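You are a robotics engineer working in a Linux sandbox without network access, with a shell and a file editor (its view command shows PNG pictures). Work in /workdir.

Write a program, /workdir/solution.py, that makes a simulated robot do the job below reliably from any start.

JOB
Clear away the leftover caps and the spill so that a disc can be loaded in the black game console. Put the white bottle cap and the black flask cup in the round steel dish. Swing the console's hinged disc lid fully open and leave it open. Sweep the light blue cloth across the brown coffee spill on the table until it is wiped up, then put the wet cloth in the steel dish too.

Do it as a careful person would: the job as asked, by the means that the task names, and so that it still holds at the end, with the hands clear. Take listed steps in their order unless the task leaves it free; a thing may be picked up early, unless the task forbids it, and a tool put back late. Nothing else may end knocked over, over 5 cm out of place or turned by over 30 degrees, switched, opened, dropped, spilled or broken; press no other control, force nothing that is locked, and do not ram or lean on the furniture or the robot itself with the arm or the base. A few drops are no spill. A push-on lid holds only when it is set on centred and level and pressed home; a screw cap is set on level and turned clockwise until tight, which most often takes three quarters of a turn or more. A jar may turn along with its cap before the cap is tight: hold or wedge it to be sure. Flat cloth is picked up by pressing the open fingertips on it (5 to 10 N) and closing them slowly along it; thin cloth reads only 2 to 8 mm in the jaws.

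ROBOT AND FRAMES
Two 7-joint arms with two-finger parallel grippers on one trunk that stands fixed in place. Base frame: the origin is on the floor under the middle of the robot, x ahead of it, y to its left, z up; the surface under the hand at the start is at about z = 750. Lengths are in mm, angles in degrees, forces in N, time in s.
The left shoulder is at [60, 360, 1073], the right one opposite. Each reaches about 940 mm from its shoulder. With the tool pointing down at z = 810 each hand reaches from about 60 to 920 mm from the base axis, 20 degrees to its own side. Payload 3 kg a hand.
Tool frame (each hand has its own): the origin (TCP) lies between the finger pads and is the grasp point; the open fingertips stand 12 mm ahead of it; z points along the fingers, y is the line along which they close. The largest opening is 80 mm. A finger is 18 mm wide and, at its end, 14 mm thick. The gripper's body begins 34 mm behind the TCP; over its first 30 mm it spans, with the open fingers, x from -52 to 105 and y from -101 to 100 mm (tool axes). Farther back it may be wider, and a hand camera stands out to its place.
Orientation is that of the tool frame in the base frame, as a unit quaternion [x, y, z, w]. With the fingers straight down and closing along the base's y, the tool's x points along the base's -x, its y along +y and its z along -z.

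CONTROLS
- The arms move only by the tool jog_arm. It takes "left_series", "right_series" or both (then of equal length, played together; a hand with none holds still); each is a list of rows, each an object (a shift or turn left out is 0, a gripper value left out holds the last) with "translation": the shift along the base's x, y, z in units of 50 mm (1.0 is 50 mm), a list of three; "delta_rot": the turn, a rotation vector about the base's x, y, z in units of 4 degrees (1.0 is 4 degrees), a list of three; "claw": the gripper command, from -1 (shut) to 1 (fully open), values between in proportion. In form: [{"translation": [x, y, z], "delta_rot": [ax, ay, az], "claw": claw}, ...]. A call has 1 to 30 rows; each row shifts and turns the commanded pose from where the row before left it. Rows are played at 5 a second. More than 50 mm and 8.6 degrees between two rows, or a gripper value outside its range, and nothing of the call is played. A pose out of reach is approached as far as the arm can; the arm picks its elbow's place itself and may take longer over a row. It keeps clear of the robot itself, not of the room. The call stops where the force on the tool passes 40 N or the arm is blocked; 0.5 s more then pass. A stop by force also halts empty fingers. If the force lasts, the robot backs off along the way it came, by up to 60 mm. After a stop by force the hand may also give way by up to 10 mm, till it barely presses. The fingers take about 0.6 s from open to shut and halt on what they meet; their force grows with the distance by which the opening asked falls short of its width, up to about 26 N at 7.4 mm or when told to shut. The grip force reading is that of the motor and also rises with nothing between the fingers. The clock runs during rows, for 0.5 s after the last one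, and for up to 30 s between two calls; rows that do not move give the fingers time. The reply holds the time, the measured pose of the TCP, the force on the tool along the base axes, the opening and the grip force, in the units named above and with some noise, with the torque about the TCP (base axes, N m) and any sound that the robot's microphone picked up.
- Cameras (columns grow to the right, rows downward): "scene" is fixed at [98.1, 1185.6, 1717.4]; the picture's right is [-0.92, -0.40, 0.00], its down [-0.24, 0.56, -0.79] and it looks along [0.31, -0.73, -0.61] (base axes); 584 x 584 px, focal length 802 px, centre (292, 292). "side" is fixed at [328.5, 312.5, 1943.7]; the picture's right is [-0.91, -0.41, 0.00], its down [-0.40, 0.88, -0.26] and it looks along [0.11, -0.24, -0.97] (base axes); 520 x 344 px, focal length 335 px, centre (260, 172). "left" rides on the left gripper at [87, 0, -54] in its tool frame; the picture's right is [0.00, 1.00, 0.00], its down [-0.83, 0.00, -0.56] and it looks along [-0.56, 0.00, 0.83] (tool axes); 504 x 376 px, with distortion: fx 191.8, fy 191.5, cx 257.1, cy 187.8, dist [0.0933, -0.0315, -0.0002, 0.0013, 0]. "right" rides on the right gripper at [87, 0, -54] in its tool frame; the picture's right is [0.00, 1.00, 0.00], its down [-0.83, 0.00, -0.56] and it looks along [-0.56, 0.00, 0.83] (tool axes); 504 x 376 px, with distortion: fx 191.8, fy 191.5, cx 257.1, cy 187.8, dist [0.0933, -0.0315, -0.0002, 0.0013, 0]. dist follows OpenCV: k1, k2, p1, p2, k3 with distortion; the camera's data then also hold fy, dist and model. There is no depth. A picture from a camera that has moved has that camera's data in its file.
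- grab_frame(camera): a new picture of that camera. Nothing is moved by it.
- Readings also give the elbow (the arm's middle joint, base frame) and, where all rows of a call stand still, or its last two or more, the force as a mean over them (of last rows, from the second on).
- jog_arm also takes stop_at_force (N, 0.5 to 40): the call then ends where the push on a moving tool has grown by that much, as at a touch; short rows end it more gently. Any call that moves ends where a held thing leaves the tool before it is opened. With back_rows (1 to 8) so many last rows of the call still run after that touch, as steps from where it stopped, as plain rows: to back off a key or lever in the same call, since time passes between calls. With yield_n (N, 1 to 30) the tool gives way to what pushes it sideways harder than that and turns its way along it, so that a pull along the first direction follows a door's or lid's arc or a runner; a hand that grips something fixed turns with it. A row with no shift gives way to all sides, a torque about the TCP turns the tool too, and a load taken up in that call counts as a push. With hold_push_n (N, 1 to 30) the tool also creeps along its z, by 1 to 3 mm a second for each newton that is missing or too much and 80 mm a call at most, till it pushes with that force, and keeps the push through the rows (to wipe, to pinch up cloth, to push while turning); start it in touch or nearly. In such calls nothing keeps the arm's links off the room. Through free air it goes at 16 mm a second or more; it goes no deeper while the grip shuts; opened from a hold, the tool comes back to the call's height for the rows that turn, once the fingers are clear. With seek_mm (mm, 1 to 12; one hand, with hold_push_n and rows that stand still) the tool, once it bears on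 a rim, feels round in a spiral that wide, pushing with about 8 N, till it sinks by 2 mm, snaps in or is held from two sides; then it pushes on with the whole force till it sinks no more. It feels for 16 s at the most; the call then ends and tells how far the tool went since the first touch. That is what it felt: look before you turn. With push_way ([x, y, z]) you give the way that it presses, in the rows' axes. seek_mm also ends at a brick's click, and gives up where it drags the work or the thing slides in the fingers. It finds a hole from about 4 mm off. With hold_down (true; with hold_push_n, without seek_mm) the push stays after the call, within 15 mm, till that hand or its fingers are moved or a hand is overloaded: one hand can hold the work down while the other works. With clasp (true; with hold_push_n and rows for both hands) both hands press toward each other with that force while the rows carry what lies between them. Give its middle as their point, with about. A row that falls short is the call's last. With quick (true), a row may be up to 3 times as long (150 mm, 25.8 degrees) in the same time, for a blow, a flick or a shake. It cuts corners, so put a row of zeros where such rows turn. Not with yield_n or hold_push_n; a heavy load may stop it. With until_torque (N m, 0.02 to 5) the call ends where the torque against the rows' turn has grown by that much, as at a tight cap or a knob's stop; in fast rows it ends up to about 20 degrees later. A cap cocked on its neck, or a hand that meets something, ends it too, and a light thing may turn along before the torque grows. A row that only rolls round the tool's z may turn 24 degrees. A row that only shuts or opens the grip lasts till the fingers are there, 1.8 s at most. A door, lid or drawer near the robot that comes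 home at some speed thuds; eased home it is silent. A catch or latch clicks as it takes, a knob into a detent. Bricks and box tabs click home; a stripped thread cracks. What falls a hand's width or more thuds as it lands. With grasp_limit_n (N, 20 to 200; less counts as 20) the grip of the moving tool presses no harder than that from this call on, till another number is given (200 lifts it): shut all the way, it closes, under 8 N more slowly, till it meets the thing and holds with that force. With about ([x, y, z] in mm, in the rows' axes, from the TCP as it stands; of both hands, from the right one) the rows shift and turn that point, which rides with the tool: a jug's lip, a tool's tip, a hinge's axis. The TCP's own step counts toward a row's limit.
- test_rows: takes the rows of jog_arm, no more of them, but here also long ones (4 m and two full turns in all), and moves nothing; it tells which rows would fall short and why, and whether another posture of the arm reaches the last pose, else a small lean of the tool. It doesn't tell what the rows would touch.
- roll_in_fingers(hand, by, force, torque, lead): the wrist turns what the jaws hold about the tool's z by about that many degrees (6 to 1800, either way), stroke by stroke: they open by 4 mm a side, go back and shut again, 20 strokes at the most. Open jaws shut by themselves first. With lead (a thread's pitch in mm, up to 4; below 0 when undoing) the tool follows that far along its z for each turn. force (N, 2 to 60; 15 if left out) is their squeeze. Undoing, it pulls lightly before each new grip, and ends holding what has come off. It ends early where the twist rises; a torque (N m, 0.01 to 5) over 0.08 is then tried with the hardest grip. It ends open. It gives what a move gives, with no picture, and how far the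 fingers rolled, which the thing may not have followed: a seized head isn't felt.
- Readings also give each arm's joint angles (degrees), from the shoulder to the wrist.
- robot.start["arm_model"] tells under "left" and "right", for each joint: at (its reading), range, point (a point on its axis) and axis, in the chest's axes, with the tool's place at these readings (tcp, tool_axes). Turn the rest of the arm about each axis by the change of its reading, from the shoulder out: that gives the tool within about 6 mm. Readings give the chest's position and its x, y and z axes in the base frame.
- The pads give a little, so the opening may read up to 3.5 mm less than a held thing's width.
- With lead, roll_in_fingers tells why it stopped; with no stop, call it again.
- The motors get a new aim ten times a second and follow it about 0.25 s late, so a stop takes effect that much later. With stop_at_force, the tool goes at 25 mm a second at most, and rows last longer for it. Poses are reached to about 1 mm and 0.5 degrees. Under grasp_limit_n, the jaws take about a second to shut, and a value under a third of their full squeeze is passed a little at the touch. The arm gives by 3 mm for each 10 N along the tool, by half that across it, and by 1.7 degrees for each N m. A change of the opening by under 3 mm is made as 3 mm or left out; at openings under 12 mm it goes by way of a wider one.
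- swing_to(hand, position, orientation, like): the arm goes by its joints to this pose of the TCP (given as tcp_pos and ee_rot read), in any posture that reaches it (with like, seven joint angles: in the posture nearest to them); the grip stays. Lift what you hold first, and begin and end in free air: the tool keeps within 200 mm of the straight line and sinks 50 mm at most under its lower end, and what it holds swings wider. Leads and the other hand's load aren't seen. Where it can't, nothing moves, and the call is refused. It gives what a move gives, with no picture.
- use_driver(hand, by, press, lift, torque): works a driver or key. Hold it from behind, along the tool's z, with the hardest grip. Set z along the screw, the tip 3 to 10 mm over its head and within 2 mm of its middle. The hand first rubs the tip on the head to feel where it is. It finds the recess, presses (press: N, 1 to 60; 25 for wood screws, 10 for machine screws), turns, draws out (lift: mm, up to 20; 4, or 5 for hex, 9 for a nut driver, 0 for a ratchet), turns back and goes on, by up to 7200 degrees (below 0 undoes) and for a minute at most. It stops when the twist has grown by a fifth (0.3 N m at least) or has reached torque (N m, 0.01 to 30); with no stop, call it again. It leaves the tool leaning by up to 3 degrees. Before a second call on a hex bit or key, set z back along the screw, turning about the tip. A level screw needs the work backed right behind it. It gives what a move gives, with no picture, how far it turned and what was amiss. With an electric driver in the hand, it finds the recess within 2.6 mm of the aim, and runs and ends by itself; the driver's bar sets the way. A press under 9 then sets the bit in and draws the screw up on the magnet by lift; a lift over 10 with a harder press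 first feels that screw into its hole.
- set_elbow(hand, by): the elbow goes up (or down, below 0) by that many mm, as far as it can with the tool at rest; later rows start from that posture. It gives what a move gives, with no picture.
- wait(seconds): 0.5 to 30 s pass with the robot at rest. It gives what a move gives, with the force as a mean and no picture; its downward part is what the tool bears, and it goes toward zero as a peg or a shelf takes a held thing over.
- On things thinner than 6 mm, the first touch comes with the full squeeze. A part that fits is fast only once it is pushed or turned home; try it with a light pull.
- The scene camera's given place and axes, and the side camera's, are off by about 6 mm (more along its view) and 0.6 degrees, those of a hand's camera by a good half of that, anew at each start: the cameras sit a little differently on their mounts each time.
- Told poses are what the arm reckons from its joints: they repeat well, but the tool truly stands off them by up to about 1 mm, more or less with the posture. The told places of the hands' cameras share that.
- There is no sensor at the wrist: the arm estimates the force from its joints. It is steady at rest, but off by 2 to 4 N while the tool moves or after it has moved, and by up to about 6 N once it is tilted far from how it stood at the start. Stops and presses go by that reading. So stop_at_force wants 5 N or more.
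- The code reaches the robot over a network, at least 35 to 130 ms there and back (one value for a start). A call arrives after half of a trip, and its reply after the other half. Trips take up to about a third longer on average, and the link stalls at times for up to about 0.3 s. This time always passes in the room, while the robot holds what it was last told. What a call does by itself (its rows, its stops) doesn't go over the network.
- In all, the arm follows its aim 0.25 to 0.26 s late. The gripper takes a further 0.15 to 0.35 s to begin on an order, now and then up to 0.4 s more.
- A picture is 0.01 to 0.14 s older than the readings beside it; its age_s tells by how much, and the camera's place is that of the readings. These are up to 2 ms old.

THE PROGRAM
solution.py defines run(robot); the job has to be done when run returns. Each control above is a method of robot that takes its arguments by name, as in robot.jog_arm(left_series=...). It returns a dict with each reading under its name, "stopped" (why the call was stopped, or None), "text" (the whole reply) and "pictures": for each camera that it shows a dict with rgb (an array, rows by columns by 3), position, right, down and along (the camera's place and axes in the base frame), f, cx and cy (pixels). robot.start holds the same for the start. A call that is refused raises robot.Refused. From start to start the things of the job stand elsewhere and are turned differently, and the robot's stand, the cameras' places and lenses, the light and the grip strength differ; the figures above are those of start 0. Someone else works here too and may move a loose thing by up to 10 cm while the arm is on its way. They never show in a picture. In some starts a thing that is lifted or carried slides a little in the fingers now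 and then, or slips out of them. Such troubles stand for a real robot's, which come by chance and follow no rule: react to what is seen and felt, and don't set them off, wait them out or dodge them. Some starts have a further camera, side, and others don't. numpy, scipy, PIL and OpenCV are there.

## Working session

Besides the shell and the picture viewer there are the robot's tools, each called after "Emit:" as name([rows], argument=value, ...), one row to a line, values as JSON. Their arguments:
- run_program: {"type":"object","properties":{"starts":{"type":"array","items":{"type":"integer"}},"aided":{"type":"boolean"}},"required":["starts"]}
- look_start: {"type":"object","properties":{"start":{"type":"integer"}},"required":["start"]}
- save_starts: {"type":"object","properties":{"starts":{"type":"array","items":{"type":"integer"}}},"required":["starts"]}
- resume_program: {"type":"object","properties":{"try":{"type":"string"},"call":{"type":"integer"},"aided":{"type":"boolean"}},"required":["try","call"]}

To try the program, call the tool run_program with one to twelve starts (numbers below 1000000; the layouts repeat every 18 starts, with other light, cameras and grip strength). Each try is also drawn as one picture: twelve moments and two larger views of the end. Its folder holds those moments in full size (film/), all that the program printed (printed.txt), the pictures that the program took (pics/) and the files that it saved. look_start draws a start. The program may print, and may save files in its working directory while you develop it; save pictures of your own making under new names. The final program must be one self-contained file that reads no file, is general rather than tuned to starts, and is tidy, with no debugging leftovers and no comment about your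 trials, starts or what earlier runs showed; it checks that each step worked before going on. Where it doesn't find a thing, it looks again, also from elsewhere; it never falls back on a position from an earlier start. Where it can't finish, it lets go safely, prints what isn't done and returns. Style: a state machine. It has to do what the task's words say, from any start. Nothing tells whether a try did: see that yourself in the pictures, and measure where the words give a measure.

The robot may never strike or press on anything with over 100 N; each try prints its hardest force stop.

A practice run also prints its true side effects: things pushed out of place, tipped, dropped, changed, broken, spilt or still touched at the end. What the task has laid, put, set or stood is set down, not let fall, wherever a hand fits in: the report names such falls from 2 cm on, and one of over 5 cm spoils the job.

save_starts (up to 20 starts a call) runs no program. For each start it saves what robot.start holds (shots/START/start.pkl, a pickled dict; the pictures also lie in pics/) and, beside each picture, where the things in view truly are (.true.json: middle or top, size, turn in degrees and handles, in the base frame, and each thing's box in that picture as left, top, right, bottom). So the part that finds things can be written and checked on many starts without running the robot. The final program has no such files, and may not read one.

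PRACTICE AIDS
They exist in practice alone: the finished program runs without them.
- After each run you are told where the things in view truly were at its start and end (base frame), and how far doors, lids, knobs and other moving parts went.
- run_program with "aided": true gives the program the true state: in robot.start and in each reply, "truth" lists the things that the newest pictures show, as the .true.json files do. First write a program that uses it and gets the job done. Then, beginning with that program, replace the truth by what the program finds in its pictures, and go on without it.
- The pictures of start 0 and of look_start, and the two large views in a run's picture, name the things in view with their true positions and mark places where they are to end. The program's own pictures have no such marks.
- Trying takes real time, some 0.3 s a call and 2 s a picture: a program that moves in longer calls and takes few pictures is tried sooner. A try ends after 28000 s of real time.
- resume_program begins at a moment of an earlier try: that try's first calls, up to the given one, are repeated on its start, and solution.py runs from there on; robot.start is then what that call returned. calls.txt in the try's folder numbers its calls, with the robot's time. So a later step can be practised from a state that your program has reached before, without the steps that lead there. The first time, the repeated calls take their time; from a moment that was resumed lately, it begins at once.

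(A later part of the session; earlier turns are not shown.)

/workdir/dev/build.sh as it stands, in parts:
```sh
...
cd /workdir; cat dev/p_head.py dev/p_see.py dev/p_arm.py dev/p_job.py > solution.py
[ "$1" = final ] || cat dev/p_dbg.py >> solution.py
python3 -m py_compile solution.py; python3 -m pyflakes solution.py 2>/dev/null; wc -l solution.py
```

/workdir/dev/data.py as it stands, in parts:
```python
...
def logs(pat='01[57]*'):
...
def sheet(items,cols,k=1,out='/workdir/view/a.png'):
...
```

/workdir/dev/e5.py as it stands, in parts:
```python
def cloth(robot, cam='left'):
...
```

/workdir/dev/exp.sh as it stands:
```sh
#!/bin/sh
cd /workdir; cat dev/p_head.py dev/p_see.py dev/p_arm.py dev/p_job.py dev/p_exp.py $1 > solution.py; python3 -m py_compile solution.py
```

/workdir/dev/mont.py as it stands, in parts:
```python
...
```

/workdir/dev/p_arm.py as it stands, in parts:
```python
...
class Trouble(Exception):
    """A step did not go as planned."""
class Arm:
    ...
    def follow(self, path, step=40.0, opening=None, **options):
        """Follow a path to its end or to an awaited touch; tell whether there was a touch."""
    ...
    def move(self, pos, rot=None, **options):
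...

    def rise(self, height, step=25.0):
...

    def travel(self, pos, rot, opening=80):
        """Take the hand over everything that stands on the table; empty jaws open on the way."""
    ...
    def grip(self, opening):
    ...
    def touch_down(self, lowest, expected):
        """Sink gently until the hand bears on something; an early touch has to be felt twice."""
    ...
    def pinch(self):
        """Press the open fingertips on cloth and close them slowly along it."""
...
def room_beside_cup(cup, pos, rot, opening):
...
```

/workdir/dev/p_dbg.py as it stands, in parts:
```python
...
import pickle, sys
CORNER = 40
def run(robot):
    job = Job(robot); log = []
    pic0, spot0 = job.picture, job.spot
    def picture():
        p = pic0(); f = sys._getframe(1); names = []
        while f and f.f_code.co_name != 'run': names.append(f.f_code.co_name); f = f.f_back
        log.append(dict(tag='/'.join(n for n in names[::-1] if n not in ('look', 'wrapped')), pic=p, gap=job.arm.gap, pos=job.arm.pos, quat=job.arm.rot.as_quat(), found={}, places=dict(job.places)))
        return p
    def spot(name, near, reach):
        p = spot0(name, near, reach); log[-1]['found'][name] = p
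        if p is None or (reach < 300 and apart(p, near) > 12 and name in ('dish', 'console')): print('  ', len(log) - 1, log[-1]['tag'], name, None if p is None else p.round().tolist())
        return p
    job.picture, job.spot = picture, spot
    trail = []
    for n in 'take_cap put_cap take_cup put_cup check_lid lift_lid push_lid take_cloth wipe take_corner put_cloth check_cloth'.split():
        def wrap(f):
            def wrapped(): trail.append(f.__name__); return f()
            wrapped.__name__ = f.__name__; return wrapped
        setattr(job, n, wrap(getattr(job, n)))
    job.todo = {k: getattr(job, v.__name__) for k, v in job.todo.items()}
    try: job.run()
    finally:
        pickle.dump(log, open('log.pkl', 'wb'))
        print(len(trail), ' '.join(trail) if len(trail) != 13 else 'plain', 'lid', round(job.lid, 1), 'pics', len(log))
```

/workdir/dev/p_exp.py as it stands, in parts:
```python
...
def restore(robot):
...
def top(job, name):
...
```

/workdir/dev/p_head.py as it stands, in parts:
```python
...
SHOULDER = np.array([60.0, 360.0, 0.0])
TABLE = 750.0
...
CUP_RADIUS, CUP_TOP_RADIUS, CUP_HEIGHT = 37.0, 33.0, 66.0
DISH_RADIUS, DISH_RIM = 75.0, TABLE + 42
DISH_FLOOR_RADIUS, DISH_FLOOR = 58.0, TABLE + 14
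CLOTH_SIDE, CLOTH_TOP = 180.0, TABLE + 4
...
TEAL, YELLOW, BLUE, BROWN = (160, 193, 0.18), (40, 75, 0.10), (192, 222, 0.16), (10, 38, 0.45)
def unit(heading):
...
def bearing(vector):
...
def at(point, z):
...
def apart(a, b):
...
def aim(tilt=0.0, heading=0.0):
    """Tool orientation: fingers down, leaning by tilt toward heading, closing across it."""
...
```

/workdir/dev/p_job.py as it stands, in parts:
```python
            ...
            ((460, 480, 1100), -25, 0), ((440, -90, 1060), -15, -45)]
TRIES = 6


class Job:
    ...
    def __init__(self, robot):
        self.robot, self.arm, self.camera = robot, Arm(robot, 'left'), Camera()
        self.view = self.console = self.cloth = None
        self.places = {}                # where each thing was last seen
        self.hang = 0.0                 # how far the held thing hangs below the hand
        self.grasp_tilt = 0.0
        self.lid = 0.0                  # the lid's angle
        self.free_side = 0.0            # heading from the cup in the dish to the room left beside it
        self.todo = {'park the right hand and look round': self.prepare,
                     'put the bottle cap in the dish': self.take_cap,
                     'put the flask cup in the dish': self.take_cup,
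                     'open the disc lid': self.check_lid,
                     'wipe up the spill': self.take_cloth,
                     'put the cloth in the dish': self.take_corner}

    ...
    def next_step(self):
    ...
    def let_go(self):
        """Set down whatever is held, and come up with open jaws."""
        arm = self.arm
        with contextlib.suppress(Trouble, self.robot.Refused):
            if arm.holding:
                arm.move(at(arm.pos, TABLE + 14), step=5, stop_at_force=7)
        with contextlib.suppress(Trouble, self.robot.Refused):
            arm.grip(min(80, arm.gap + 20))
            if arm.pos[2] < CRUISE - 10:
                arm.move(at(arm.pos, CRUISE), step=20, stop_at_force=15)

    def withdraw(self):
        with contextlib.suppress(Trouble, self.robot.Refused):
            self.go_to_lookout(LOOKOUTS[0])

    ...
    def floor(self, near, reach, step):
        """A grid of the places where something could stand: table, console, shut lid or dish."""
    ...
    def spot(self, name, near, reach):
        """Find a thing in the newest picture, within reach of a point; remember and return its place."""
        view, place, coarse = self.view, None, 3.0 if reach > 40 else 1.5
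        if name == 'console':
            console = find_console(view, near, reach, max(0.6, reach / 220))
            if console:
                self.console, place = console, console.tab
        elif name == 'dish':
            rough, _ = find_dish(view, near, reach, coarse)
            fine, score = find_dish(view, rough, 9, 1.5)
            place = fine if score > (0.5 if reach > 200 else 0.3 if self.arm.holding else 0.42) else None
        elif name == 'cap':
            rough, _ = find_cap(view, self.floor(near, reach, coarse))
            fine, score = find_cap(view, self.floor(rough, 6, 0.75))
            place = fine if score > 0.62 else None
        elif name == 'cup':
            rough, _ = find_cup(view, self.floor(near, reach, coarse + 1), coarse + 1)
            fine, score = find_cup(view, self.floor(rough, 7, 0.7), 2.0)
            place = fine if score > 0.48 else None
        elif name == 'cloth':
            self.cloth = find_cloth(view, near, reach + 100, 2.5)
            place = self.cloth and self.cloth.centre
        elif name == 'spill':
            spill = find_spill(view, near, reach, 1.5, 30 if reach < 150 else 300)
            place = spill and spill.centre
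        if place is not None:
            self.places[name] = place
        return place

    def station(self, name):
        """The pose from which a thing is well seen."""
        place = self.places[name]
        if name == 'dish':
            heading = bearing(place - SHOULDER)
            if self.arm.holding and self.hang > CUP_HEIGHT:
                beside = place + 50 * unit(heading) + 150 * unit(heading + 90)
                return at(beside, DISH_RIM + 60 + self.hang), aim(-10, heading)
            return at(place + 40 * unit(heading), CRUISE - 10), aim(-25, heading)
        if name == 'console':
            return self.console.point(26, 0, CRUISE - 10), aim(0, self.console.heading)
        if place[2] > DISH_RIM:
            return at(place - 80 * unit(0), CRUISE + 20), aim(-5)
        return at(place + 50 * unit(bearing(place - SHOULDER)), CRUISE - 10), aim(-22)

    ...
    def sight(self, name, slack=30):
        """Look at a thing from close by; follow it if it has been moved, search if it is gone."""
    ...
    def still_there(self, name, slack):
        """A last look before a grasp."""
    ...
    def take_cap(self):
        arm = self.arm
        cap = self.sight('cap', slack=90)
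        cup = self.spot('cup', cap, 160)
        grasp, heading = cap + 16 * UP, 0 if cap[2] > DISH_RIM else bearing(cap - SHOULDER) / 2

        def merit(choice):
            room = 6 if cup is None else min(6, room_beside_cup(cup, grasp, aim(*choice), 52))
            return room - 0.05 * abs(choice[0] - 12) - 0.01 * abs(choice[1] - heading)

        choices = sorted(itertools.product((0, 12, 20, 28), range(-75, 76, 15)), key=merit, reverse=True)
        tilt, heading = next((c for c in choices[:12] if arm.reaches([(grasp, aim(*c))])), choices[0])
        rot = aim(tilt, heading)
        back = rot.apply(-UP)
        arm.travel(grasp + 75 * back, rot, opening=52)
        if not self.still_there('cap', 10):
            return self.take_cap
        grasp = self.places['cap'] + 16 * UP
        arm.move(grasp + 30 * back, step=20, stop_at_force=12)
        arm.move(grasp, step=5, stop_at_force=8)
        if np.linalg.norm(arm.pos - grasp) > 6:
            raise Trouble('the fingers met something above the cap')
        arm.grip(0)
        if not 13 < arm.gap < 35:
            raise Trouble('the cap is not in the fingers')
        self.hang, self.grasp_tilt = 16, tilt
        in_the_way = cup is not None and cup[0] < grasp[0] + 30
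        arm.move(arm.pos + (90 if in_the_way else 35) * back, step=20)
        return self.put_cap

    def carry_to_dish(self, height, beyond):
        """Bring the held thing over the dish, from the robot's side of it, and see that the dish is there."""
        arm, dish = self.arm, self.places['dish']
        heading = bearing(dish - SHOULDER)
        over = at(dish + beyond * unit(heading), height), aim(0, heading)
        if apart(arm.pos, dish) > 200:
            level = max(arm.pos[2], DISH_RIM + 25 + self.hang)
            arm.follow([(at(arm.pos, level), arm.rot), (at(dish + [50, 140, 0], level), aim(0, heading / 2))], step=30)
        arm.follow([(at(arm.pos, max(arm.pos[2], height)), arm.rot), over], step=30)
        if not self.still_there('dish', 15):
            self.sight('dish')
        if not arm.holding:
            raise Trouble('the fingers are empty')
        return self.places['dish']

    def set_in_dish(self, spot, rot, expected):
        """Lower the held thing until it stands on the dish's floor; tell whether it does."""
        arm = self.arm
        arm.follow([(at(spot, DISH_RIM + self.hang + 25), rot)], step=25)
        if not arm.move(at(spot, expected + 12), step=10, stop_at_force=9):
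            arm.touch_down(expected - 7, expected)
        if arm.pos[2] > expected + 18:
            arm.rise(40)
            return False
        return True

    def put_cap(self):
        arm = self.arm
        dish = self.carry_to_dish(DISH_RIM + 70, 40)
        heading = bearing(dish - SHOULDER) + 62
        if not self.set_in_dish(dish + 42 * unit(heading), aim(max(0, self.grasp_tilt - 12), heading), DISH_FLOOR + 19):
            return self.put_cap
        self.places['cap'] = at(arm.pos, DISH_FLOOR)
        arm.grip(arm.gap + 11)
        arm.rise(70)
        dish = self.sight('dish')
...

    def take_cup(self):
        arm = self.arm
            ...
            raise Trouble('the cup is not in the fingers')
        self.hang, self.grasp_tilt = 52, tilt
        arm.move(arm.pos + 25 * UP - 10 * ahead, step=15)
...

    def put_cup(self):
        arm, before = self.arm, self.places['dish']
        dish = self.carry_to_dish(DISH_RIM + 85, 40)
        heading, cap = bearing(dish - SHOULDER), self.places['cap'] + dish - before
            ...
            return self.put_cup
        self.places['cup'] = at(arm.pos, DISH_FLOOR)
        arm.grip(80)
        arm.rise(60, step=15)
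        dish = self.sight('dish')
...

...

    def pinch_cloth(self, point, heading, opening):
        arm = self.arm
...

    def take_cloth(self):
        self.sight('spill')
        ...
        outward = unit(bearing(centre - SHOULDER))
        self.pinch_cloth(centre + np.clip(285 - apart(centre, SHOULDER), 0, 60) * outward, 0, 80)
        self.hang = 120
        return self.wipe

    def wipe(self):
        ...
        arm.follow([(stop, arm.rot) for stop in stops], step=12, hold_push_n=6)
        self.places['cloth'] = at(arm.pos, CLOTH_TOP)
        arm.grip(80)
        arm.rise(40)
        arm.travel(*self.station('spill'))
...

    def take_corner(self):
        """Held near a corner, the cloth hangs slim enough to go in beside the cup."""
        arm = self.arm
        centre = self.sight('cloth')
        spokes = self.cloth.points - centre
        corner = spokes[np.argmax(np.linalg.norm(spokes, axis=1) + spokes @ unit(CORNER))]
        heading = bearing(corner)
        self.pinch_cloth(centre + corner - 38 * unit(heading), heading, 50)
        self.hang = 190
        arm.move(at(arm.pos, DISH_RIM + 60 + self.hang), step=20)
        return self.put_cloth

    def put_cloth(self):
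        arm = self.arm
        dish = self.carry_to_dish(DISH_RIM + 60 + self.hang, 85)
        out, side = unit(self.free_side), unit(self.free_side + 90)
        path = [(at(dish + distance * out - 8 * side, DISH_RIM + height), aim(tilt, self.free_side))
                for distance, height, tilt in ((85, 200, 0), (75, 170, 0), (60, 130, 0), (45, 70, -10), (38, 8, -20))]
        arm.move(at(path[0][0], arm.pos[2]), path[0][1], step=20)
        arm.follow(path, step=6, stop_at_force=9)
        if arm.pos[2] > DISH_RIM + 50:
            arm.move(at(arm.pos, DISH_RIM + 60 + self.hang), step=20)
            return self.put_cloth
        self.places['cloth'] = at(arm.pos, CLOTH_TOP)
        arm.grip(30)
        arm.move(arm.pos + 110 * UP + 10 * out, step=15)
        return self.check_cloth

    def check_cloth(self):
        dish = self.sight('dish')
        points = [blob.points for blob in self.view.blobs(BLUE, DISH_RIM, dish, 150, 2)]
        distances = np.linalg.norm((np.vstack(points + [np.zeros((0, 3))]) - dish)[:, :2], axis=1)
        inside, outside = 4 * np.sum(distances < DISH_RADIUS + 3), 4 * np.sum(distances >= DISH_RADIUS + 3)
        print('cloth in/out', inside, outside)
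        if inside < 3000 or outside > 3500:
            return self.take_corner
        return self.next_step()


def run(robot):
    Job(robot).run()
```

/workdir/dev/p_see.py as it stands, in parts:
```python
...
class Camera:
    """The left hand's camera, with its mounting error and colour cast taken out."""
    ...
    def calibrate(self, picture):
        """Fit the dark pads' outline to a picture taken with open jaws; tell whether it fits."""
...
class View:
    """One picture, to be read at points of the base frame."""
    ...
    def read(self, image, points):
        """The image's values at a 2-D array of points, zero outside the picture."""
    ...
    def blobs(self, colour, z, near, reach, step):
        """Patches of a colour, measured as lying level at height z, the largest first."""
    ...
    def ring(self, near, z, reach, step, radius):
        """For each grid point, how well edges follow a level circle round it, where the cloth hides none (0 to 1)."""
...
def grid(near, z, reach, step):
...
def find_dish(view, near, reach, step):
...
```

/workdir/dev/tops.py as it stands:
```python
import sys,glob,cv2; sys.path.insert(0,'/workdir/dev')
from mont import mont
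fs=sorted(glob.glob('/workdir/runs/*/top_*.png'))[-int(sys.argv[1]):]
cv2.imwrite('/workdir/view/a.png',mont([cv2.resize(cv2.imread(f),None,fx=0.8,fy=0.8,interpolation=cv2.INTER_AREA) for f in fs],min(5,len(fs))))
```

Emit:
resume_program(try="019_start108", call=91)

```text
start 108: the program ran to its end; ended at 194 s after 7 calls; force stops 0; side effects: none; picture: runs/028_start108/film.png
truly, at the start (base frame, mm): bottle cap middle [750.0, 220.0, 819.0], turned -90.0 degrees; steel parts dish middle [298.0, -114.0, 771.0], turned -105.0 degrees; flask cup middle [820.0, 270.0, 844.0], turned -90.0 degrees; disc lid middle [796.0, 253.0, 809.0], turned to -0.0 degrees (shut 0.0, open 100.0); microfibre cloth middle [350.0, 478.0, 753.0], its own corners [[254.0, 561.0, 754.0], [266.0, 383.0, 753.0], [445.0, 395.0, 755.0], [434.0, 574.0, 753.0]], 100% lying open; alcohol bottle middle [571.0, -226.0, 846.0], turned -29.0 degrees; hook pick middle [545.0, -5.0, 758.0], turned 1.0 degrees; small glass dish middle [575.0, -95.0, 767.0], turned -90.0 degrees; wooden toothpick middle [515.0, -52.0, 751.0], turned 13.0 degrees; cotton bud middle [520.0, 42.0, 752.0], turned 17.0 degrees; console power plug middle [657.0, 102.0, 779.0], turned -90.0 degrees; console power button middle [722.0, 116.0, 807.0], slid to -0.0 (shut 0.0, open 2.0); console power cord middle [692.0, 46.0, 763.0]; torch button middle [495.0, 170.0, 770.0], slid to -0.0 (shut 0.0, open 2.0)
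truly, at the end (base frame, mm): bottle cap middle [345.0, -109.0, 773.0], turned -104.0 degrees; steel parts dish middle [298.0, -112.0, 771.0], turned -104.0 degrees; flask cup middle [287.0, -90.0, 797.0], turned -148.0 degrees; disc lid middle [889.0, 253.0, 890.0], turned to 100.0 degrees (shut 0.0, open 100.0); microfibre cloth middle [285.0, -143.0, 806.0], its own corners [[334.0, -120.0, 787.0], [279.0, -95.0, 841.0], [325.0, -152.0, 767.0], [351.0, -143.0, 776.0]], 34% lying open; alcohol bottle middle [571.0, -226.0, 846.0], turned -29.0 degrees; wooden toothpick middle [515.0, -52.0, 751.0], turned 13.0 degrees; hook pick middle [545.0, -5.0, 758.0], turned 1.0 degrees; small glass dish middle [575.0, -95.0, 767.0], turned -90.0 degrees; flowered mug middle [559.0, -570.0, 802.0], turned -131.0 degrees; cotton bud middle [520.0, 42.0, 752.0], turned 17.0 degrees; torch button middle [495.0, 170.0, 770.0], slid to -0.0 (shut 0.0, open 2.0); pocket torch middle [495.0, 185.0, 760.0], turned -90.0 degrees
truly, parts that move: disc lid turns from 0 (shut) to 100 (open) degrees: -0 at the start, -0 to 100 on the way, 100 at the end; console power button slides from 0 (shut) to 2 (open) mm: -0 at the start, -0 to -0 on the way, -0 at the end; torch button slides from 0 (shut) to 2 (open) mm: -0 at the start, -0 to -0 on the way, -0 at the end
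restored 019_start108 18 put_cloth/carry_to_dish/still_there 0.32
touched 845.1
108 D in 10304 out 1820 max 104
```

Emit:
resume_program(try="019_start105", call=91)

```text
start 105: the program ran to its end; ended at 201 s after 7 calls; force stops 0; side effects: none; picture: runs/029_start105/film.png
truly, at the start (base frame, mm): bottle cap middle [800.0, 220.0, 819.0], turned -90.0 degrees; steel parts dish middle [377.0, 82.0, 771.0], turned -101.0 degrees; flask cup middle [870.0, 270.0, 844.0], turned -90.0 degrees; disc lid middle [846.0, 253.0, 809.0], turned to -0.0 degrees (shut 0.0, open 100.0); microfibre cloth middle [400.0, 478.0, 753.0], its own corners [[304.0, 561.0, 754.0], [316.0, 383.0, 753.0], [495.0, 395.0, 755.0], [484.0, 574.0, 753.0]], 100% lying open; right thumb stick middle [607.0, 691.0, 791.0], turned to 0.0 degrees (shut 0.0, open 20.0); number four button middle [582.0, 707.0, 779.0], slid to -0.0 (shut 0.0, open 2.0); right stick dome middle [607.0, 691.0, 778.0], turned to 0.0 degrees (shut 0.0, open 20.0); number three button middle [582.0, 726.0, 779.0], slid to -0.0 (shut 0.0, open 2.0); number two button middle [582.0, 745.0, 779.0], slid to -0.0 (shut 0.0, open 2.0); link button middle [606.0, 735.0, 779.0], slid to -0.0 (shut 0.0, open 2.0); console video plug middle [615.0, 297.0, 755.0], turned -140.0 degrees; alcohol bottle middle [555.0, -211.0, 846.0], turned 0.0 degrees; video lead middle [712.0, 452.0, 754.0]; game controller middle [580.0, 735.0, 764.0], turned -90.0 degrees; number one button middle [582.0, 764.0, 779.0], slid to -0.0 (shut 0.0, open 2.0)
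truly, at the end (base frame, mm): bottle cap middle [406.0, 103.0, 773.0], turned -88.0 degrees; steel parts dish middle [370.0, 86.0, 771.0], turned -102.0 degrees; flask cup middle [350.0, 100.0, 797.0], turned -127.0 degrees; disc lid middle [940.0, 253.0, 890.0], turned to 100.0 degrees (shut 0.0, open 100.0); microfibre cloth middle [395.0, 61.0, 793.0], its own corners [[418.0, 117.0, 767.0], [377.0, 30.0, 797.0], [405.0, 55.0, 766.0], [426.0, 98.0, 829.0]], 22% lying open; hook pick middle [595.0, -5.0, 758.0], turned 1.0 degrees; torch button middle [545.0, 170.0, 770.0], slid to -0.0 (shut 0.0, open 2.0); cotton bud middle [570.0, 42.0, 752.0], turned 17.0 degrees; pocket torch middle [545.0, 185.0, 760.0], turned -90.0 degrees; wooden toothpick middle [565.0, -52.0, 751.0], turned 13.0 degrees; small glass dish middle [625.0, -95.0, 767.0], turned -90.0 degrees; alcohol bottle middle [555.0, -211.0, 846.0], turned 0.0 degrees; console power plug middle [707.0, 102.0, 779.0], turned -90.0 degrees; console video plug middle [615.0, 297.0, 755.0], turned -140.0 degrees; flowered mug middle [609.0, -570.0, 802.0], turned -131.0 degrees; console power cord middle [742.0, 46.0, 763.0]
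truly, parts that move: disc lid turns from 0 (shut) to 100 (open) degrees: -0 at the start, -0 to 100 on the way, 100 at the end; right thumb stick turns from 0 (shut) to 20 (open) degrees: 0 at the start, 0 to 0 on the way, 0 at the end; number four button slides from 0 (shut) to 2 (open) mm: -0 at the start, -0 to -0 on the way, -0 at the end; right stick dome turns from 0 (shut) to 20 (open) degrees: 0 at the start, 0 to 0 on the way, 0 at the end; number three button slides from 0 (shut) to 2 (open) mm: -0 at the start, -0 to -0 on the way, -0 at the end; number two button slides from 0 (shut) to 2 (open) mm: -0 at the start, -0 to -0 on the way, -0 at the end; link button slides from 0 (shut) to 2 (open) mm: -0 at the start, -0 to -0 on the way, -0 at the end; number one button slides from 0 (shut) to 2 (open) mm: -0 at the start, -0 to -0 on the way, -0 at the end
restored 019_start105 18 put_cloth/carry_to_dish/still_there 0.3
touched 813.3
105 D in 6936 out 972 max 103
```

```bash
cd /workdir; python3 dev/tops.py 3
```

```text
(no output)
```

View /workdir/view/a.png

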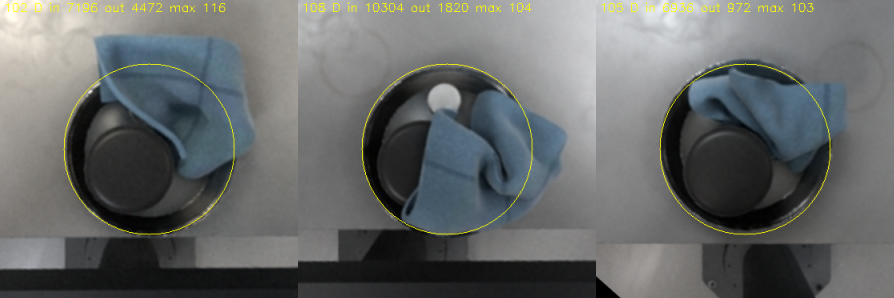

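```bash
cd /workdir; tail -n 2 runs/02[3-7]*/calls.txt | grep -v '^$' | cut -c1-60; cat > dev/e2.py <<'E'
def run(robot):
    job = restore(robot); arm = job.arm; h = job.free_side
    for n in range(2):
        dish = job.sight('dish')
        pts = np.vstack([b.points for b in job.view.blobs(BLUE, DISH_RIM, dish, 150, 2)]) - at(dish, DISH_RIM)
        r = np.linalg.norm(pts, axis=1)
        if (r > 80).sum() * 4 < 200: break
        way = bearing(pts[np.argmax(r)] + pts[r > 80].mean(0))
        way = h + np.clip((way - h + 180) % 360 - 180, -70, 70)
        rot = aim(-20, way); tip = lambda r, z: at(dish + r * unit(way), z) - rot.apply([0, 0, 12])
        arm.travel(tip(62, DISH_RIM + 70), rot, opening=0)
        t = arm.follow([(tip(58, DISH_RIM + 15), rot), (tip(40, DISH_FLOOR + 8), rot)], step=5, stop_at_force=8)
        print('way', round(way - h), t, arm.pos[2])
        arm.move(arm.pos + rot.apply([0, 0, -80]), step=15)
        top(job, 'poke%d' % n)
E
dev/exp.sh dev/e2.py
```

```text
==> runs/023_start105/calls.txt <==
97 199.3 s jog_arm
98 199.4 s grab_frame
==> runs/024_start102/calls.txt <==
97 192.4 s jog_arm
98 192.5 s grab_frame
==> runs/025_start108/calls.txt <==
97 195.3 s jog_arm
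98 195.4 s grab_frame
==> runs/026_start105/calls.txt <==
97 200.7 s jog_arm
98 200.9 s grab_frame
==> runs/027_start102/calls.txt <==
97 190.5 s jog_arm
98 190.6 s grab_frame
```

Emit:
resume_program(try="024_start102", call=98)

```text
start 102: the program ran to its end; ended at 215 s after 14 calls; force stops 0; side effects: none; picture: runs/030_start102/film.png
truly, at the start (base frame, mm): bottle cap middle [750.0, 170.0, 819.0], turned -90.0 degrees; steel parts dish middle [305.0, -27.0, 771.0], turned -156.0 degrees; flask cup middle [820.0, 220.0, 844.0], turned -90.0 degrees; disc lid middle [796.0, 203.0, 809.0], turned to -0.0 degrees (shut 0.0, open 100.0); microfibre cloth middle [350.0, 428.0, 753.0], its own corners [[254.0, 511.0, 754.0], [266.0, 333.0, 753.0], [445.0, 345.0, 755.0], [434.0, 524.0, 753.0]], 100% lying open; hook pick middle [545.0, -55.0, 758.0], turned 1.0 degrees; cotton bud middle [520.0, -8.0, 752.0], turned 17.0 degrees; torch button middle [495.0, 120.0, 770.0], slid to -0.0 (shut 0.0, open 2.0); wooden toothpick middle [515.0, -102.0, 751.0], turned 13.0 degrees; pocket torch middle [495.0, 135.0, 760.0], turned -90.0 degrees; console power plug middle [657.0, 52.0, 779.0], turned -90.0 degrees; small glass dish middle [575.0, -145.0, 767.0], turned -90.0 degrees; console power button middle [722.0, 66.0, 807.0], slid to -0.0 (shut 0.0, open 2.0); console power cord middle [692.0, -4.0, 763.0]; alcohol bottle middle [589.0, -279.0, 846.0], turned 42.0 degrees; console video plug middle [565.0, 247.0, 755.0], turned -140.0 degrees
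truly, at the end (base frame, mm): bottle cap middle [351.0, -15.0, 773.0], turned -96.0 degrees; steel parts dish middle [306.0, -27.0, 771.0], turned -154.0 degrees; flask cup middle [293.0, -6.0, 797.0], turned -139.0 degrees; disc lid middle [890.0, 203.0, 890.0], turned to 100.0 degrees (shut 0.0, open 100.0); microfibre cloth middle [330.0, -53.0, 794.0], its own corners [[347.0, -25.0, 784.0], [298.0, -65.0, 783.0], [358.0, -54.0, 769.0], [326.0, -45.0, 851.0]], 22% lying open; hook pick middle [545.0, -55.0, 758.0], turned 1.0 degrees; cotton bud middle [520.0, -8.0, 752.0], turned 17.0 degrees; torch button middle [495.0, 120.0, 770.0], slid to -0.0 (shut 0.0, open 2.0); pocket torch middle [495.0, 135.0, 760.0], turned -90.0 degrees; small glass dish middle [575.0, -145.0, 767.0], turned -90.0 degrees; flowered mug middle [559.0, -620.0, 802.0], turned -131.0 degrees; alcohol bottle middle [589.0, -279.0, 846.0], turned 42.0 degrees; console power plug middle [657.0, 52.0, 779.0], turned -90.0 degrees; console power cord middle [692.0, -4.0, 763.0]; console video plug middle [565.0, 247.0, 755.0], turned -140.0 degrees; console power button middle [722.0, 66.0, 807.0], slid to -0.0 (shut 0.0, open 2.0)
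truly, parts that move: disc lid turns from 0 (shut) to 100 (open) degrees: -0 at the start, -0 to 100 on the way, 100 at the end; torch button slides from 0 (shut) to 2 (open) mm: -0 at the start, -0 to -0 on the way, -0 at the end; console power button slides from 0 (shut) to 2 (open) mm: -0 at the start, -0 to -0 on the way, -0 at the end
restored 019_start102 6 put_cap/sight 1.96
way 1 True 796.0
102 poke0 in 6676 out 924 max 104
way 3 True 795.0
102 poke1 in 6592 out 584 max 97
```

Emit:
resume_program(try="025_start108", call=98)

```text
start 108: the program ran to its end; ended at 220 s after 14 calls; force stops 0; side effects: none; picture: runs/031_start108/film.png
truly, at the start (base frame, mm): bottle cap middle [750.0, 220.0, 819.0], turned -90.0 degrees; steel parts dish middle [298.0, -114.0, 771.0], turned -105.0 degrees; flask cup middle [820.0, 270.0, 844.0], turned -90.0 degrees; disc lid middle [796.0, 253.0, 809.0], turned to -0.0 degrees (shut 0.0, open 100.0); microfibre cloth middle [350.0, 478.0, 753.0], its own corners [[254.0, 561.0, 754.0], [266.0, 383.0, 753.0], [445.0, 395.0, 755.0], [434.0, 574.0, 753.0]], 100% lying open; alcohol bottle middle [571.0, -226.0, 846.0], turned -29.0 degrees; hook pick middle [545.0, -5.0, 758.0], turned 1.0 degrees; small glass dish middle [575.0, -95.0, 767.0], turned -90.0 degrees; wooden toothpick middle [515.0, -52.0, 751.0], turned 13.0 degrees; cotton bud middle [520.0, 42.0, 752.0], turned 17.0 degrees; console power plug middle [657.0, 102.0, 779.0], turned -90.0 degrees; console power button middle [722.0, 116.0, 807.0], slid to -0.0 (shut 0.0, open 2.0); console power cord middle [692.0, 46.0, 763.0]; torch button middle [495.0, 170.0, 770.0], slid to -0.0 (shut 0.0, open 2.0)
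truly, at the end (base frame, mm): bottle cap middle [344.0, -107.0, 773.0], turned -103.0 degrees; steel parts dish middle [298.0, -111.0, 771.0], turned -104.0 degrees; flask cup middle [286.0, -90.0, 797.0], turned -152.0 degrees; disc lid middle [889.0, 253.0, 890.0], turned to 100.0 degrees (shut 0.0, open 100.0); microfibre cloth middle [284.0, -139.0, 793.0], its own corners [[352.0, -115.0, 797.0], [259.0, -96.0, 844.0], [332.0, -142.0, 767.0], [356.0, -130.0, 784.0]], 25% lying open; alcohol bottle middle [571.0, -226.0, 846.0], turned -29.0 degrees; wooden toothpick middle [515.0, -52.0, 751.0], turned 13.0 degrees; hook pick middle [545.0, -5.0, 758.0], turned 1.0 degrees; small glass dish middle [575.0, -95.0, 767.0], turned -90.0 degrees; flowered mug middle [559.0, -570.0, 802.0], turned -131.0 degrees; cotton bud middle [520.0, 42.0, 752.0], turned 17.0 degrees; torch button middle [495.0, 170.0, 770.0], slid to -0.0 (shut 0.0, open 2.0); pocket torch middle [495.0, 185.0, 760.0], turned -90.0 degrees
truly, parts that move: disc lid turns from 0 (shut) to 100 (open) degrees: -0 at the start, -0 to 100 on the way, 100 at the end; console power button slides from 0 (shut) to 2 (open) mm: -0 at the start, -0 to -0 on the way, -0 at the end; torch button slides from 0 (shut) to 2 (open) mm: -0 at the start, -0 to -0 on the way, -0 at the end
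restored 019_start108 19 check_cloth/sight 1.77
way -23 True 788.3
108 poke0 in 8520 out 496 max 91
way -25 True 790.5
108 poke1 in 8332 out 260 max 83
```

Emit:
resume_program(try="023_start105", call=98)

```text
start 105: the program ran to its end; ended at 222 s after 14 calls; force stops 0; side effects: none; picture: runs/032_start105/film.png
truly, at the start (base frame, mm): bottle cap middle [800.0, 220.0, 819.0], turned -90.0 degrees; steel parts dish middle [377.0, 82.0, 771.0], turned -101.0 degrees; flask cup middle [870.0, 270.0, 844.0], turned -90.0 degrees; disc lid middle [846.0, 253.0, 809.0], turned to -0.0 degrees (shut 0.0, open 100.0); microfibre cloth middle [400.0, 478.0, 753.0], its own corners [[304.0, 561.0, 754.0], [316.0, 383.0, 753.0], [495.0, 395.0, 755.0], [484.0, 574.0, 753.0]], 100% lying open; right thumb stick middle [607.0, 691.0, 791.0], turned to 0.0 degrees (shut 0.0, open 20.0); number four button middle [582.0, 707.0, 779.0], slid to -0.0 (shut 0.0, open 2.0); right stick dome middle [607.0, 691.0, 778.0], turned to 0.0 degrees (shut 0.0, open 20.0); number three button middle [582.0, 726.0, 779.0], slid to -0.0 (shut 0.0, open 2.0); number two button middle [582.0, 745.0, 779.0], slid to -0.0 (shut 0.0, open 2.0); link button middle [606.0, 735.0, 779.0], slid to -0.0 (shut 0.0, open 2.0); console video plug middle [615.0, 297.0, 755.0], turned -140.0 degrees; alcohol bottle middle [555.0, -211.0, 846.0], turned 0.0 degrees; video lead middle [712.0, 452.0, 754.0]; game controller middle [580.0, 735.0, 764.0], turned -90.0 degrees; number one button middle [582.0, 764.0, 779.0], slid to -0.0 (shut 0.0, open 2.0)
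truly, at the end (base frame, mm): bottle cap middle [416.0, 105.0, 773.0], turned -79.0 degrees; steel parts dish middle [377.0, 82.0, 771.0], turned -101.0 degrees; flask cup middle [359.0, 100.0, 797.0], turned -122.0 degrees; disc lid middle [940.0, 253.0, 890.0], turned to 100.0 degrees (shut 0.0, open 100.0); microfibre cloth middle [425.0, 69.0, 791.0], its own corners [[379.0, 65.0, 767.0], [383.0, 88.0, 833.0], [360.0, 16.0, 790.0], [458.0, 0.0, 756.0]], 39% lying open; hook pick middle [595.0, -5.0, 758.0], turned 1.0 degrees; torch button middle [545.0, 170.0, 770.0], slid to -0.0 (shut 0.0, open 2.0); cotton bud middle [570.0, 42.0, 752.0], turned 17.0 degrees; pocket torch middle [545.0, 185.0, 760.0], turned -90.0 degrees; wooden toothpick middle [565.0, -52.0, 751.0], turned 13.0 degrees; small glass dish middle [625.0, -95.0, 767.0], turned -90.0 degrees; alcohol bottle middle [555.0, -211.0, 846.0], turned 0.0 degrees; console power plug middle [707.0, 102.0, 779.0], turned -90.0 degrees; flowered mug middle [609.0, -570.0, 802.0], turned -131.0 degrees; console video plug middle [615.0, 297.0, 755.0], turned -140.0 degrees; console power cord middle [742.0, 46.0, 763.0]
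truly, parts that move: disc lid turns from 0 (shut) to 100 (open) degrees: -0 at the start, -0 to 100 on the way, 100 at the end; right thumb stick turns from 0 (shut) to 20 (open) degrees: 0 at the start, 0 to 0 on the way, 0 at the end; number four button slides from 0 (shut) to 2 (open) mm: -0 at the start, -0 to -0 on the way, -0 at the end; right stick dome turns from 0 (shut) to 20 (open) degrees: 0 at the start, 0 to 0 on the way, 0 at the end; number three button slides from 0 (shut) to 2 (open) mm: -0 at the start, -0 to -0 on the way, -0 at the end; number two button slides from 0 (shut) to 2 (open) mm: -0 at the start, -0 to -0 on the way, -0 at the end; link button slides from 0 (shut) to 2 (open) mm: -0 at the start, -0 to -0 on the way, -0 at the end; number one button slides from 0 (shut) to 2 (open) mm: -0 at the start, -0 to -0 on the way, -0 at the end
restored 019_start105 6 put_cap/sight 1.41
way 9 False 784.6
105 poke0 in 5796 out 6236 max 136
way 14 False 784.3
105 poke1 in 5772 out 5944 max 136
```

```bash
cd /workdir; python3 dev/tops.py $(ls runs/*/top_poke* | wc -l)
```

```text
(no output)
```

View /workdir/view/a.png

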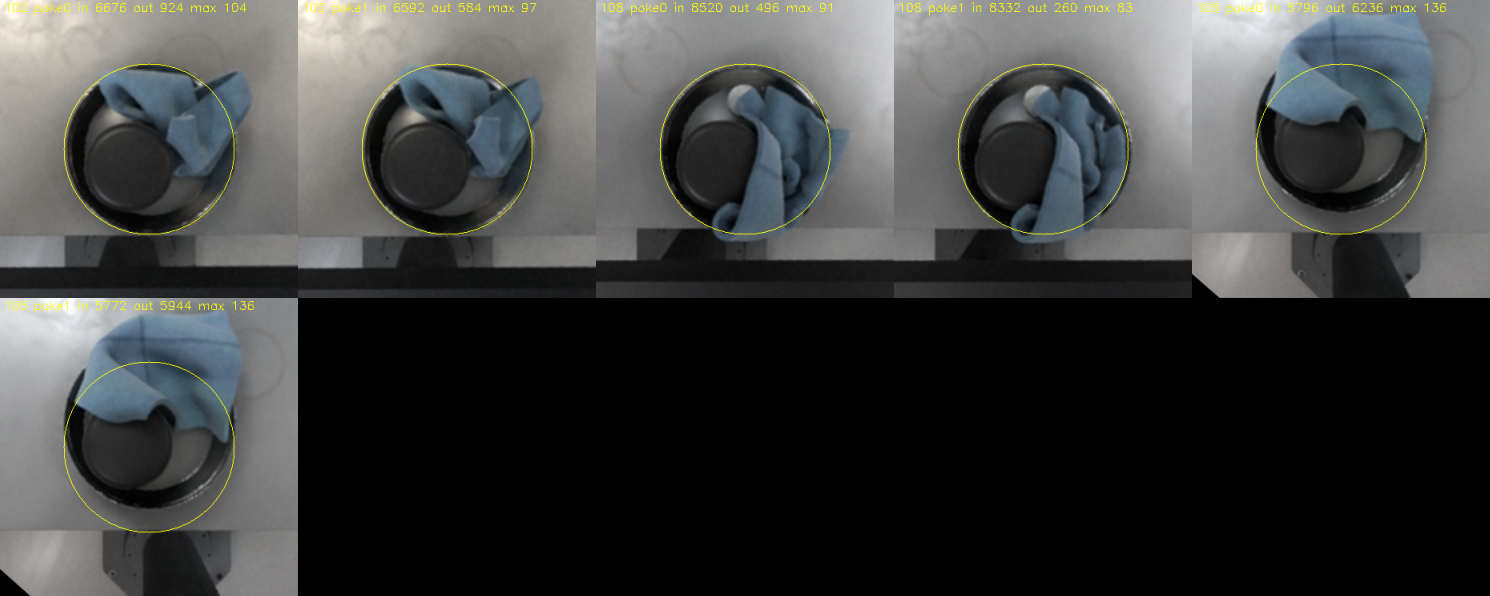

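```bash
cd /workdir
ls runs/032_start105/pics runs/023_start105/pics; cat > dev/u7.py <<'E'
exec(open('/workdir/dev/t1.py').read())
import json; from PIL import Image
def load(f):
    p=json.load(open(f[:-4]+'.json')); p['rgb']=np.array(Image.open(f).convert('RGB')); return p
l=list(logs('019*105').values())[0]; cam=Camera(); cam.calibrate(l[0]['pic']); d=np.array([377,82,0.])
items=[]
for f in sorted(glob.glob('/workdir/runs/032_start105/pics/*left.png'))[-4:]:
    p=load(f)
    v=View(p,cam,80)
    r,s=find_dish(v,d,140,3); print(f[-14:],r,s,find_dish(v,r,9,1.5),find_dish(v,d,6,1.5))
    for z,R in((DISH_RIM,74),(DISH_FLOOR,58)):
        sc=v.ring(d,z,60,1.5,R)[::-1,::-1]; items.append(('%.2f'%sc.max(),cv2.resize(np.dstack([np.clip(sc*300,0,255).astype(np.uint8)]*3),(243,243))))
    items.append(('',cv2.resize(np.clip(v.read(v.rgb,grid(d,DISH_RIM,110,0.9))[::-1,::-1]*1.5,0,255).astype(np.uint8),(243,243))))
sheet(items[:6],6,1)
E
python3 dev/u7.py
```

```text
runs/023_start105/pics:
115_left.json
115_left.png
124_left.json
124_left.png

runs/032_start105/pics:
125_left.json
125_left.png
127_left.json
127_left.png
133_left.json
133_left.png
135_left.json
135_left.png
141_left.json
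141_left.png
s/127_left.png [371.   82.3   0. ] 0.6641653 (array([378.5,  82.2,   0. ]), np.float32(0.580259)) (array([379.5,  81.9,   0. ]), np.float32(0.57426745))
s/133_left.png [370.6  82.3   0. ] 0.65532136 (array([378.2,  82.6,   0. ]), np.float32(0.5682296)) (array([378.6,  82.6,   0. ]), np.float32(0.5718637))
s/135_left.png [370.5  81.7   0. ] 0.6364304 (array([375. ,  80.2,   0. ]), np.float32(0.5761071)) (array([375.3,  80.4,   0. ]), np.float32(0.5750967))
s/141_left.png [357.8  80.8   0. ] 0.6337011 (array([356.5,  80.8,   0. ]), np.float32(0.5559329)) (array([378.4,  82.6,   0. ]), np.float32(0.5479558))
```

View /workdir/view/a.png

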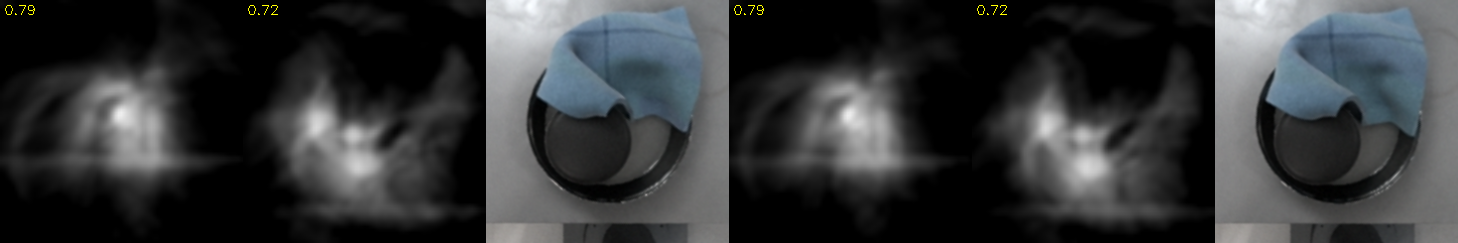

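```bash
cd /workdir; python3 - <<'E'
s=open('dev/p_job.py').read()
def rep(a,b,n=1):
    global s
    assert s.count(a)==n,(a,s.count(a)); s=s.replace(a,b)
rep("TRIES = 6\n","HANG = {'cap': 16, 'cup': 52, 'cloth': 190}    # how far a carried thing hangs below the hand\nTRIES = 6\n")
rep("        self.hang = 0.0                 # how far the held thing hangs below the hand\n","        self.load = None                # what the hand carries\n")
rep("        self.todo = {","        self.tucks = 0\n        self.todo = {")
rep('''        with contextlib.suppress(Trouble, self.robot.Refused):
            if arm.holding:
                arm.move(at(arm.pos, TABLE + 14), step=5, stop_at_force=7)
''','''        with contextlib.suppress(Trouble, self.robot.Refused):
            if self.load:
                self.places[self.load], self.load = self.floor(arm.pos, 0, 1)[0, 0], None
                arm.grip(0)
                if arm.holding:
                    arm.move(at(arm.pos, TABLE + 14), step=5, stop_at_force=7)
''')
rep('''    def withdraw(self):''','''    def release(self, opening):
        """Open the jaws on a thing that has been set down, and remember where it is."""
        self.places[self.load], self.load = self.floor(self.arm.pos, 0, 1)[0, 0], None
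        self.arm.grip(opening)

    def withdraw(self):''')
rep('''            rough, _ = find_dish(view, near, reach, coarse)
            fine, score = find_dish(view, rough, 9, 1.5)
''','''            rough, _ = find_dish(view, near, reach, coarse)
            moved, unmoved = find_dish(view, rough, 9, 1.5), find_dish(view, near, 9, 1.5)
            fine, score = moved if moved[1] > unmoved[1] + 0.06 or apart(rough, near) < 12 else unmoved
''')
rep('''            if self.arm.holding and self.hang > CUP_HEIGHT:''','''            if self.load == 'cloth':''')
rep("return at(beside, DISH_RIM + 60 + self.hang), aim(-10, heading)","return at(beside, DISH_RIM + 60 + HANG['cloth']), aim(-10, heading)")
rep("0.3 if self.arm.holding else 0.42","0.3 if self.load else 0.42")
rep("self.hang, self.grasp_tilt = 16, tilt","self.load, self.grasp_tilt = 'cap', tilt")
rep("self.hang, self.grasp_tilt = 52, tilt","self.load, self.grasp_tilt = 'cup', tilt")
a=s.index("    def carry_to_dish"); b=s.index("    def set_in_dish")
s=s[:a]+'''    def carry_to_dish(self, height):
        """Bring the held thing low and level over the dish, and see that the dish is still there."""
        arm, dish = self.arm, self.places['dish']
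        heading = bearing(dish - SHOULDER)
        if apart(arm.pos, dish) > 200:
            level = max(arm.pos[2], DISH_RIM + 25 + HANG[self.load])
            arm.follow([(at(arm.pos, level), arm.rot),
                        (at(dish + [50, 140, 0], level), aim(self.grasp_tilt, heading / 2))], step=30)
        arm.follow([(at(arm.pos, max(arm.pos[2], height)), arm.rot),
                    (at(dish + 40 * unit(heading), height), aim(0, heading))], step=30)
        if not self.still_there('dish', 15):
            self.sight('dish')
        if not arm.holding:
            raise Trouble('the fingers are empty')
        return self.places['dish']

'''+s[b:]
rep("DISH_RIM + self.hang + 25","DISH_RIM + HANG[self.load] + 25")
rep("self.carry_to_dish(DISH_RIM + 70, 40)","self.carry_to_dish(DISH_RIM + 70)")
rep("self.carry_to_dish(DISH_RIM + 85, 40)","self.carry_to_dish(DISH_RIM + 85)")
rep('''        self.places['cap'] = at(arm.pos, DISH_FLOOR)
        arm.grip(arm.gap + 11)
''','''        self.release(arm.gap + 11)
''')
rep('''        self.places['cup'] = at(arm.pos, DISH_FLOOR)
        arm.grip(80)
''','''        self.release(80)
''')
rep("        self.hang = 0\n","")
a=s.index("    def pinch_cloth"); b=s.index("    def take_cloth")
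s=s[:a]+'''    def pinch_cloth(self, point, rot, opening):
        arm = self.arm
        arm.travel(at(point, CLOTH_TOP + 110), rot, opening=opening)
        if not arm.move(at(point, CLOTH_TOP + 20), step=10, stop_at_force=9):
            arm.touch_down(CLOTH_TOP, CLOTH_TOP + 12)
        if arm.pos[2] > DISH_RIM:
            raise Trouble('the hand met something above the cloth')
        arm.pinch()
        if not 1.5 < arm.gap < 30:
            raise Trouble('the cloth is not in the fingers')
        self.load = 'cloth'

'''+s[b:]
rep("* outward, 0, 80)\n        self.hang = 120\n","* outward, aim(), 80)\n")
rep('''        self.places['cloth'] = at(arm.pos, CLOTH_TOP)
        arm.grip(80)
''','''        self.release(80)
''')
a=s.index("    def take_corner"); b=s.index("def run(robot)")
s=s[:a]+'''    def take_corner(self):
        """Held near a corner, the cloth hangs slim enough to go in beside the cup."""
        arm = self.arm
        centre, dish = self.sight('cloth'), self.places['dish']
        free = self.cloth.points[np.linalg.norm((self.cloth.points - dish)[:, :2], axis=1) > DISH_RADIUS + 30]
        if len(free) == 0:
            return self.check_cloth
        corner = free[np.argmax(np.linalg.norm(free - centre, axis=1) + (free - centre) @ unit(40))]
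        heading = bearing(corner - centre)
        point = corner - 38 * unit(heading)
        if apart(point, dish) < DISH_RADIUS + 45:
            heading = bearing(corner - dish)
            point = dish + max(apart(corner, dish) - 38, DISH_RADIUS + 22) * unit(heading)
        if unit(heading) @ unit(bearing(point - SHOULDER)) < -0.5:
            heading += 180
        cup, low = at(dish - 26 * unit(self.free_side), DISH_FLOOR), at(point, CLOTH_TOP + 10)
        tilt = max((0, -20, 20), key=lambda tilt: min(10, room_beside_cup(cup, low, aim(tilt, heading), 50)))
        self.pinch_cloth(point, aim(tilt, heading), 50)
        arm.move(at(arm.pos, DISH_RIM + 60 + HANG['cloth']), aim(0, heading), step=20)
        return self.put_cloth

    def put_cloth(self):
        """Lower the cloth into the crescent beside the cup, its corners in line along the crescent."""
        arm = self.arm
        dish = self.sight('dish')
        if not arm.holding:
            raise Trouble('the fingers are empty')
        out, along, rot = unit(self.free_side), unit(self.free_side + 90), aim(0, self.free_side + 90)
        path = [(at(dish + outward * out + sideways * along, DISH_RIM + height), rot) for outward, sideways, height
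                in ((48, 35, 250), (48, 30, 175), (40, 3, 148), (39, 0, 100), (38, -10, 16))]
        arm.follow(path[:1], step=20)
        arm.follow(path[1:], step=6, stop_at_force=9)
        if arm.pos[2] > DISH_RIM + 45:
            arm.move(at(arm.pos, path[0][0][2]), step=20)
            return self.put_cloth
        self.release(30)
        arm.rise(110, step=15)
        self.tucks = 0
        return self.check_cloth

    def check_cloth(self):
        dish = self.sight('dish')
        patches = [blob.points for blob in self.view.blobs(BLUE, DISH_RIM, dish, 160, 2)
                   if apart(blob.centre, dish) < 120]
        spokes = np.vstack(patches + [np.zeros((0, 3))]) - at(dish, DISH_RIM)
        distances = np.linalg.norm(spokes, axis=1)
        over = distances > DISH_RADIUS + 4
        inside, outside = 4 * np.sum(~over), 4 * np.sum(over)
        print('cloth in/out', inside, outside, distances.max(initial=0).round())
        if inside < 3000 or (outside > 2800 and distances.max() > DISH_RADIUS + 38):
            self.places['cloth'] = at(dish + spokes.mean(0), CLOTH_TOP) if patches else self.places['cloth']
            return self.take_corner
        if outside > 350 and self.tucks < 3:
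            self.overhang = bearing(spokes[np.argmax(distances)] + spokes[over].mean(0))
            return self.tuck_cloth
        return self.next_step()

    def tuck_cloth(self):
        """Pressed down just inside the rim, a fold that hangs over is drawn in."""
        arm, dish = self.arm, self.places['dish']
        heading = self.free_side + np.clip(bearing(unit(self.overhang - self.free_side)), -70, 70)
        rot = aim(-20, heading)
        path = [(at(dish + outward * unit(heading), z) - rot.apply([0, 0, 12]), rot)
                for outward, z in ((62, DISH_RIM + 70), (58, DISH_RIM + 15), (40, DISH_FLOOR + 8))]
        arm.travel(*path[0], opening=0)
        arm.follow(path[1:], step=5, stop_at_force=8)
        arm.move(arm.pos + rot.apply([0, 0, -80]), step=15)
        self.tucks += 1
        return self.check_cloth


'''+s[b:]
rep("        self.tucks = 0\n        self.todo","        self.overhang = 0.0             # heading from the dish to where the cloth hangs over its rim\n        self.tucks = 0\n        self.todo")
open('dev/p_job.py','w').write(s)
s=open('dev/p_dbg.py').read()
s=s.replace("CORNER = 40\n","").replace("put_cloth check_cloth'","put_cloth check_cloth tuck_cloth'").replace("' '.join(trail) if len(trail) != 13 else 'plain'","' '.join(trail).replace('take_cap put_cap take_cup put_cup', 'CAPS').replace('check_lid lift_lid push_lid check_lid', 'LID').replace('take_cloth wipe take_corner put_cloth check_cloth', 'CLOTH').replace('tuck_cloth check_cloth', 'tuck')")
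open('dev/p_dbg.py','w').write(s)
E
cat > dev/e3.py <<'E'
def run(robot):
    job = restore(robot); job.places.setdefault('cloth', job.places['dish'])
    job.todo = {'put the cloth in the dish': job.take_corner}
    job.prepare = job.check_cloth; job.withdraw = lambda: top(job, 'end')
    job.run()
E
dev/exp.sh dev/e3.py; grep -n "hang\b" dev/p_job.py
```

```text
21:        self.overhang = 0.0             # heading from the dish to where the cloth hangs over its rim
464:            self.overhang = bearing(spokes[np.argmax(distances)] + spokes[over].mean(0))
471:        heading = self.free_side + np.clip(bearing(unit(self.overhang - self.free_side)), -70, 70)
```

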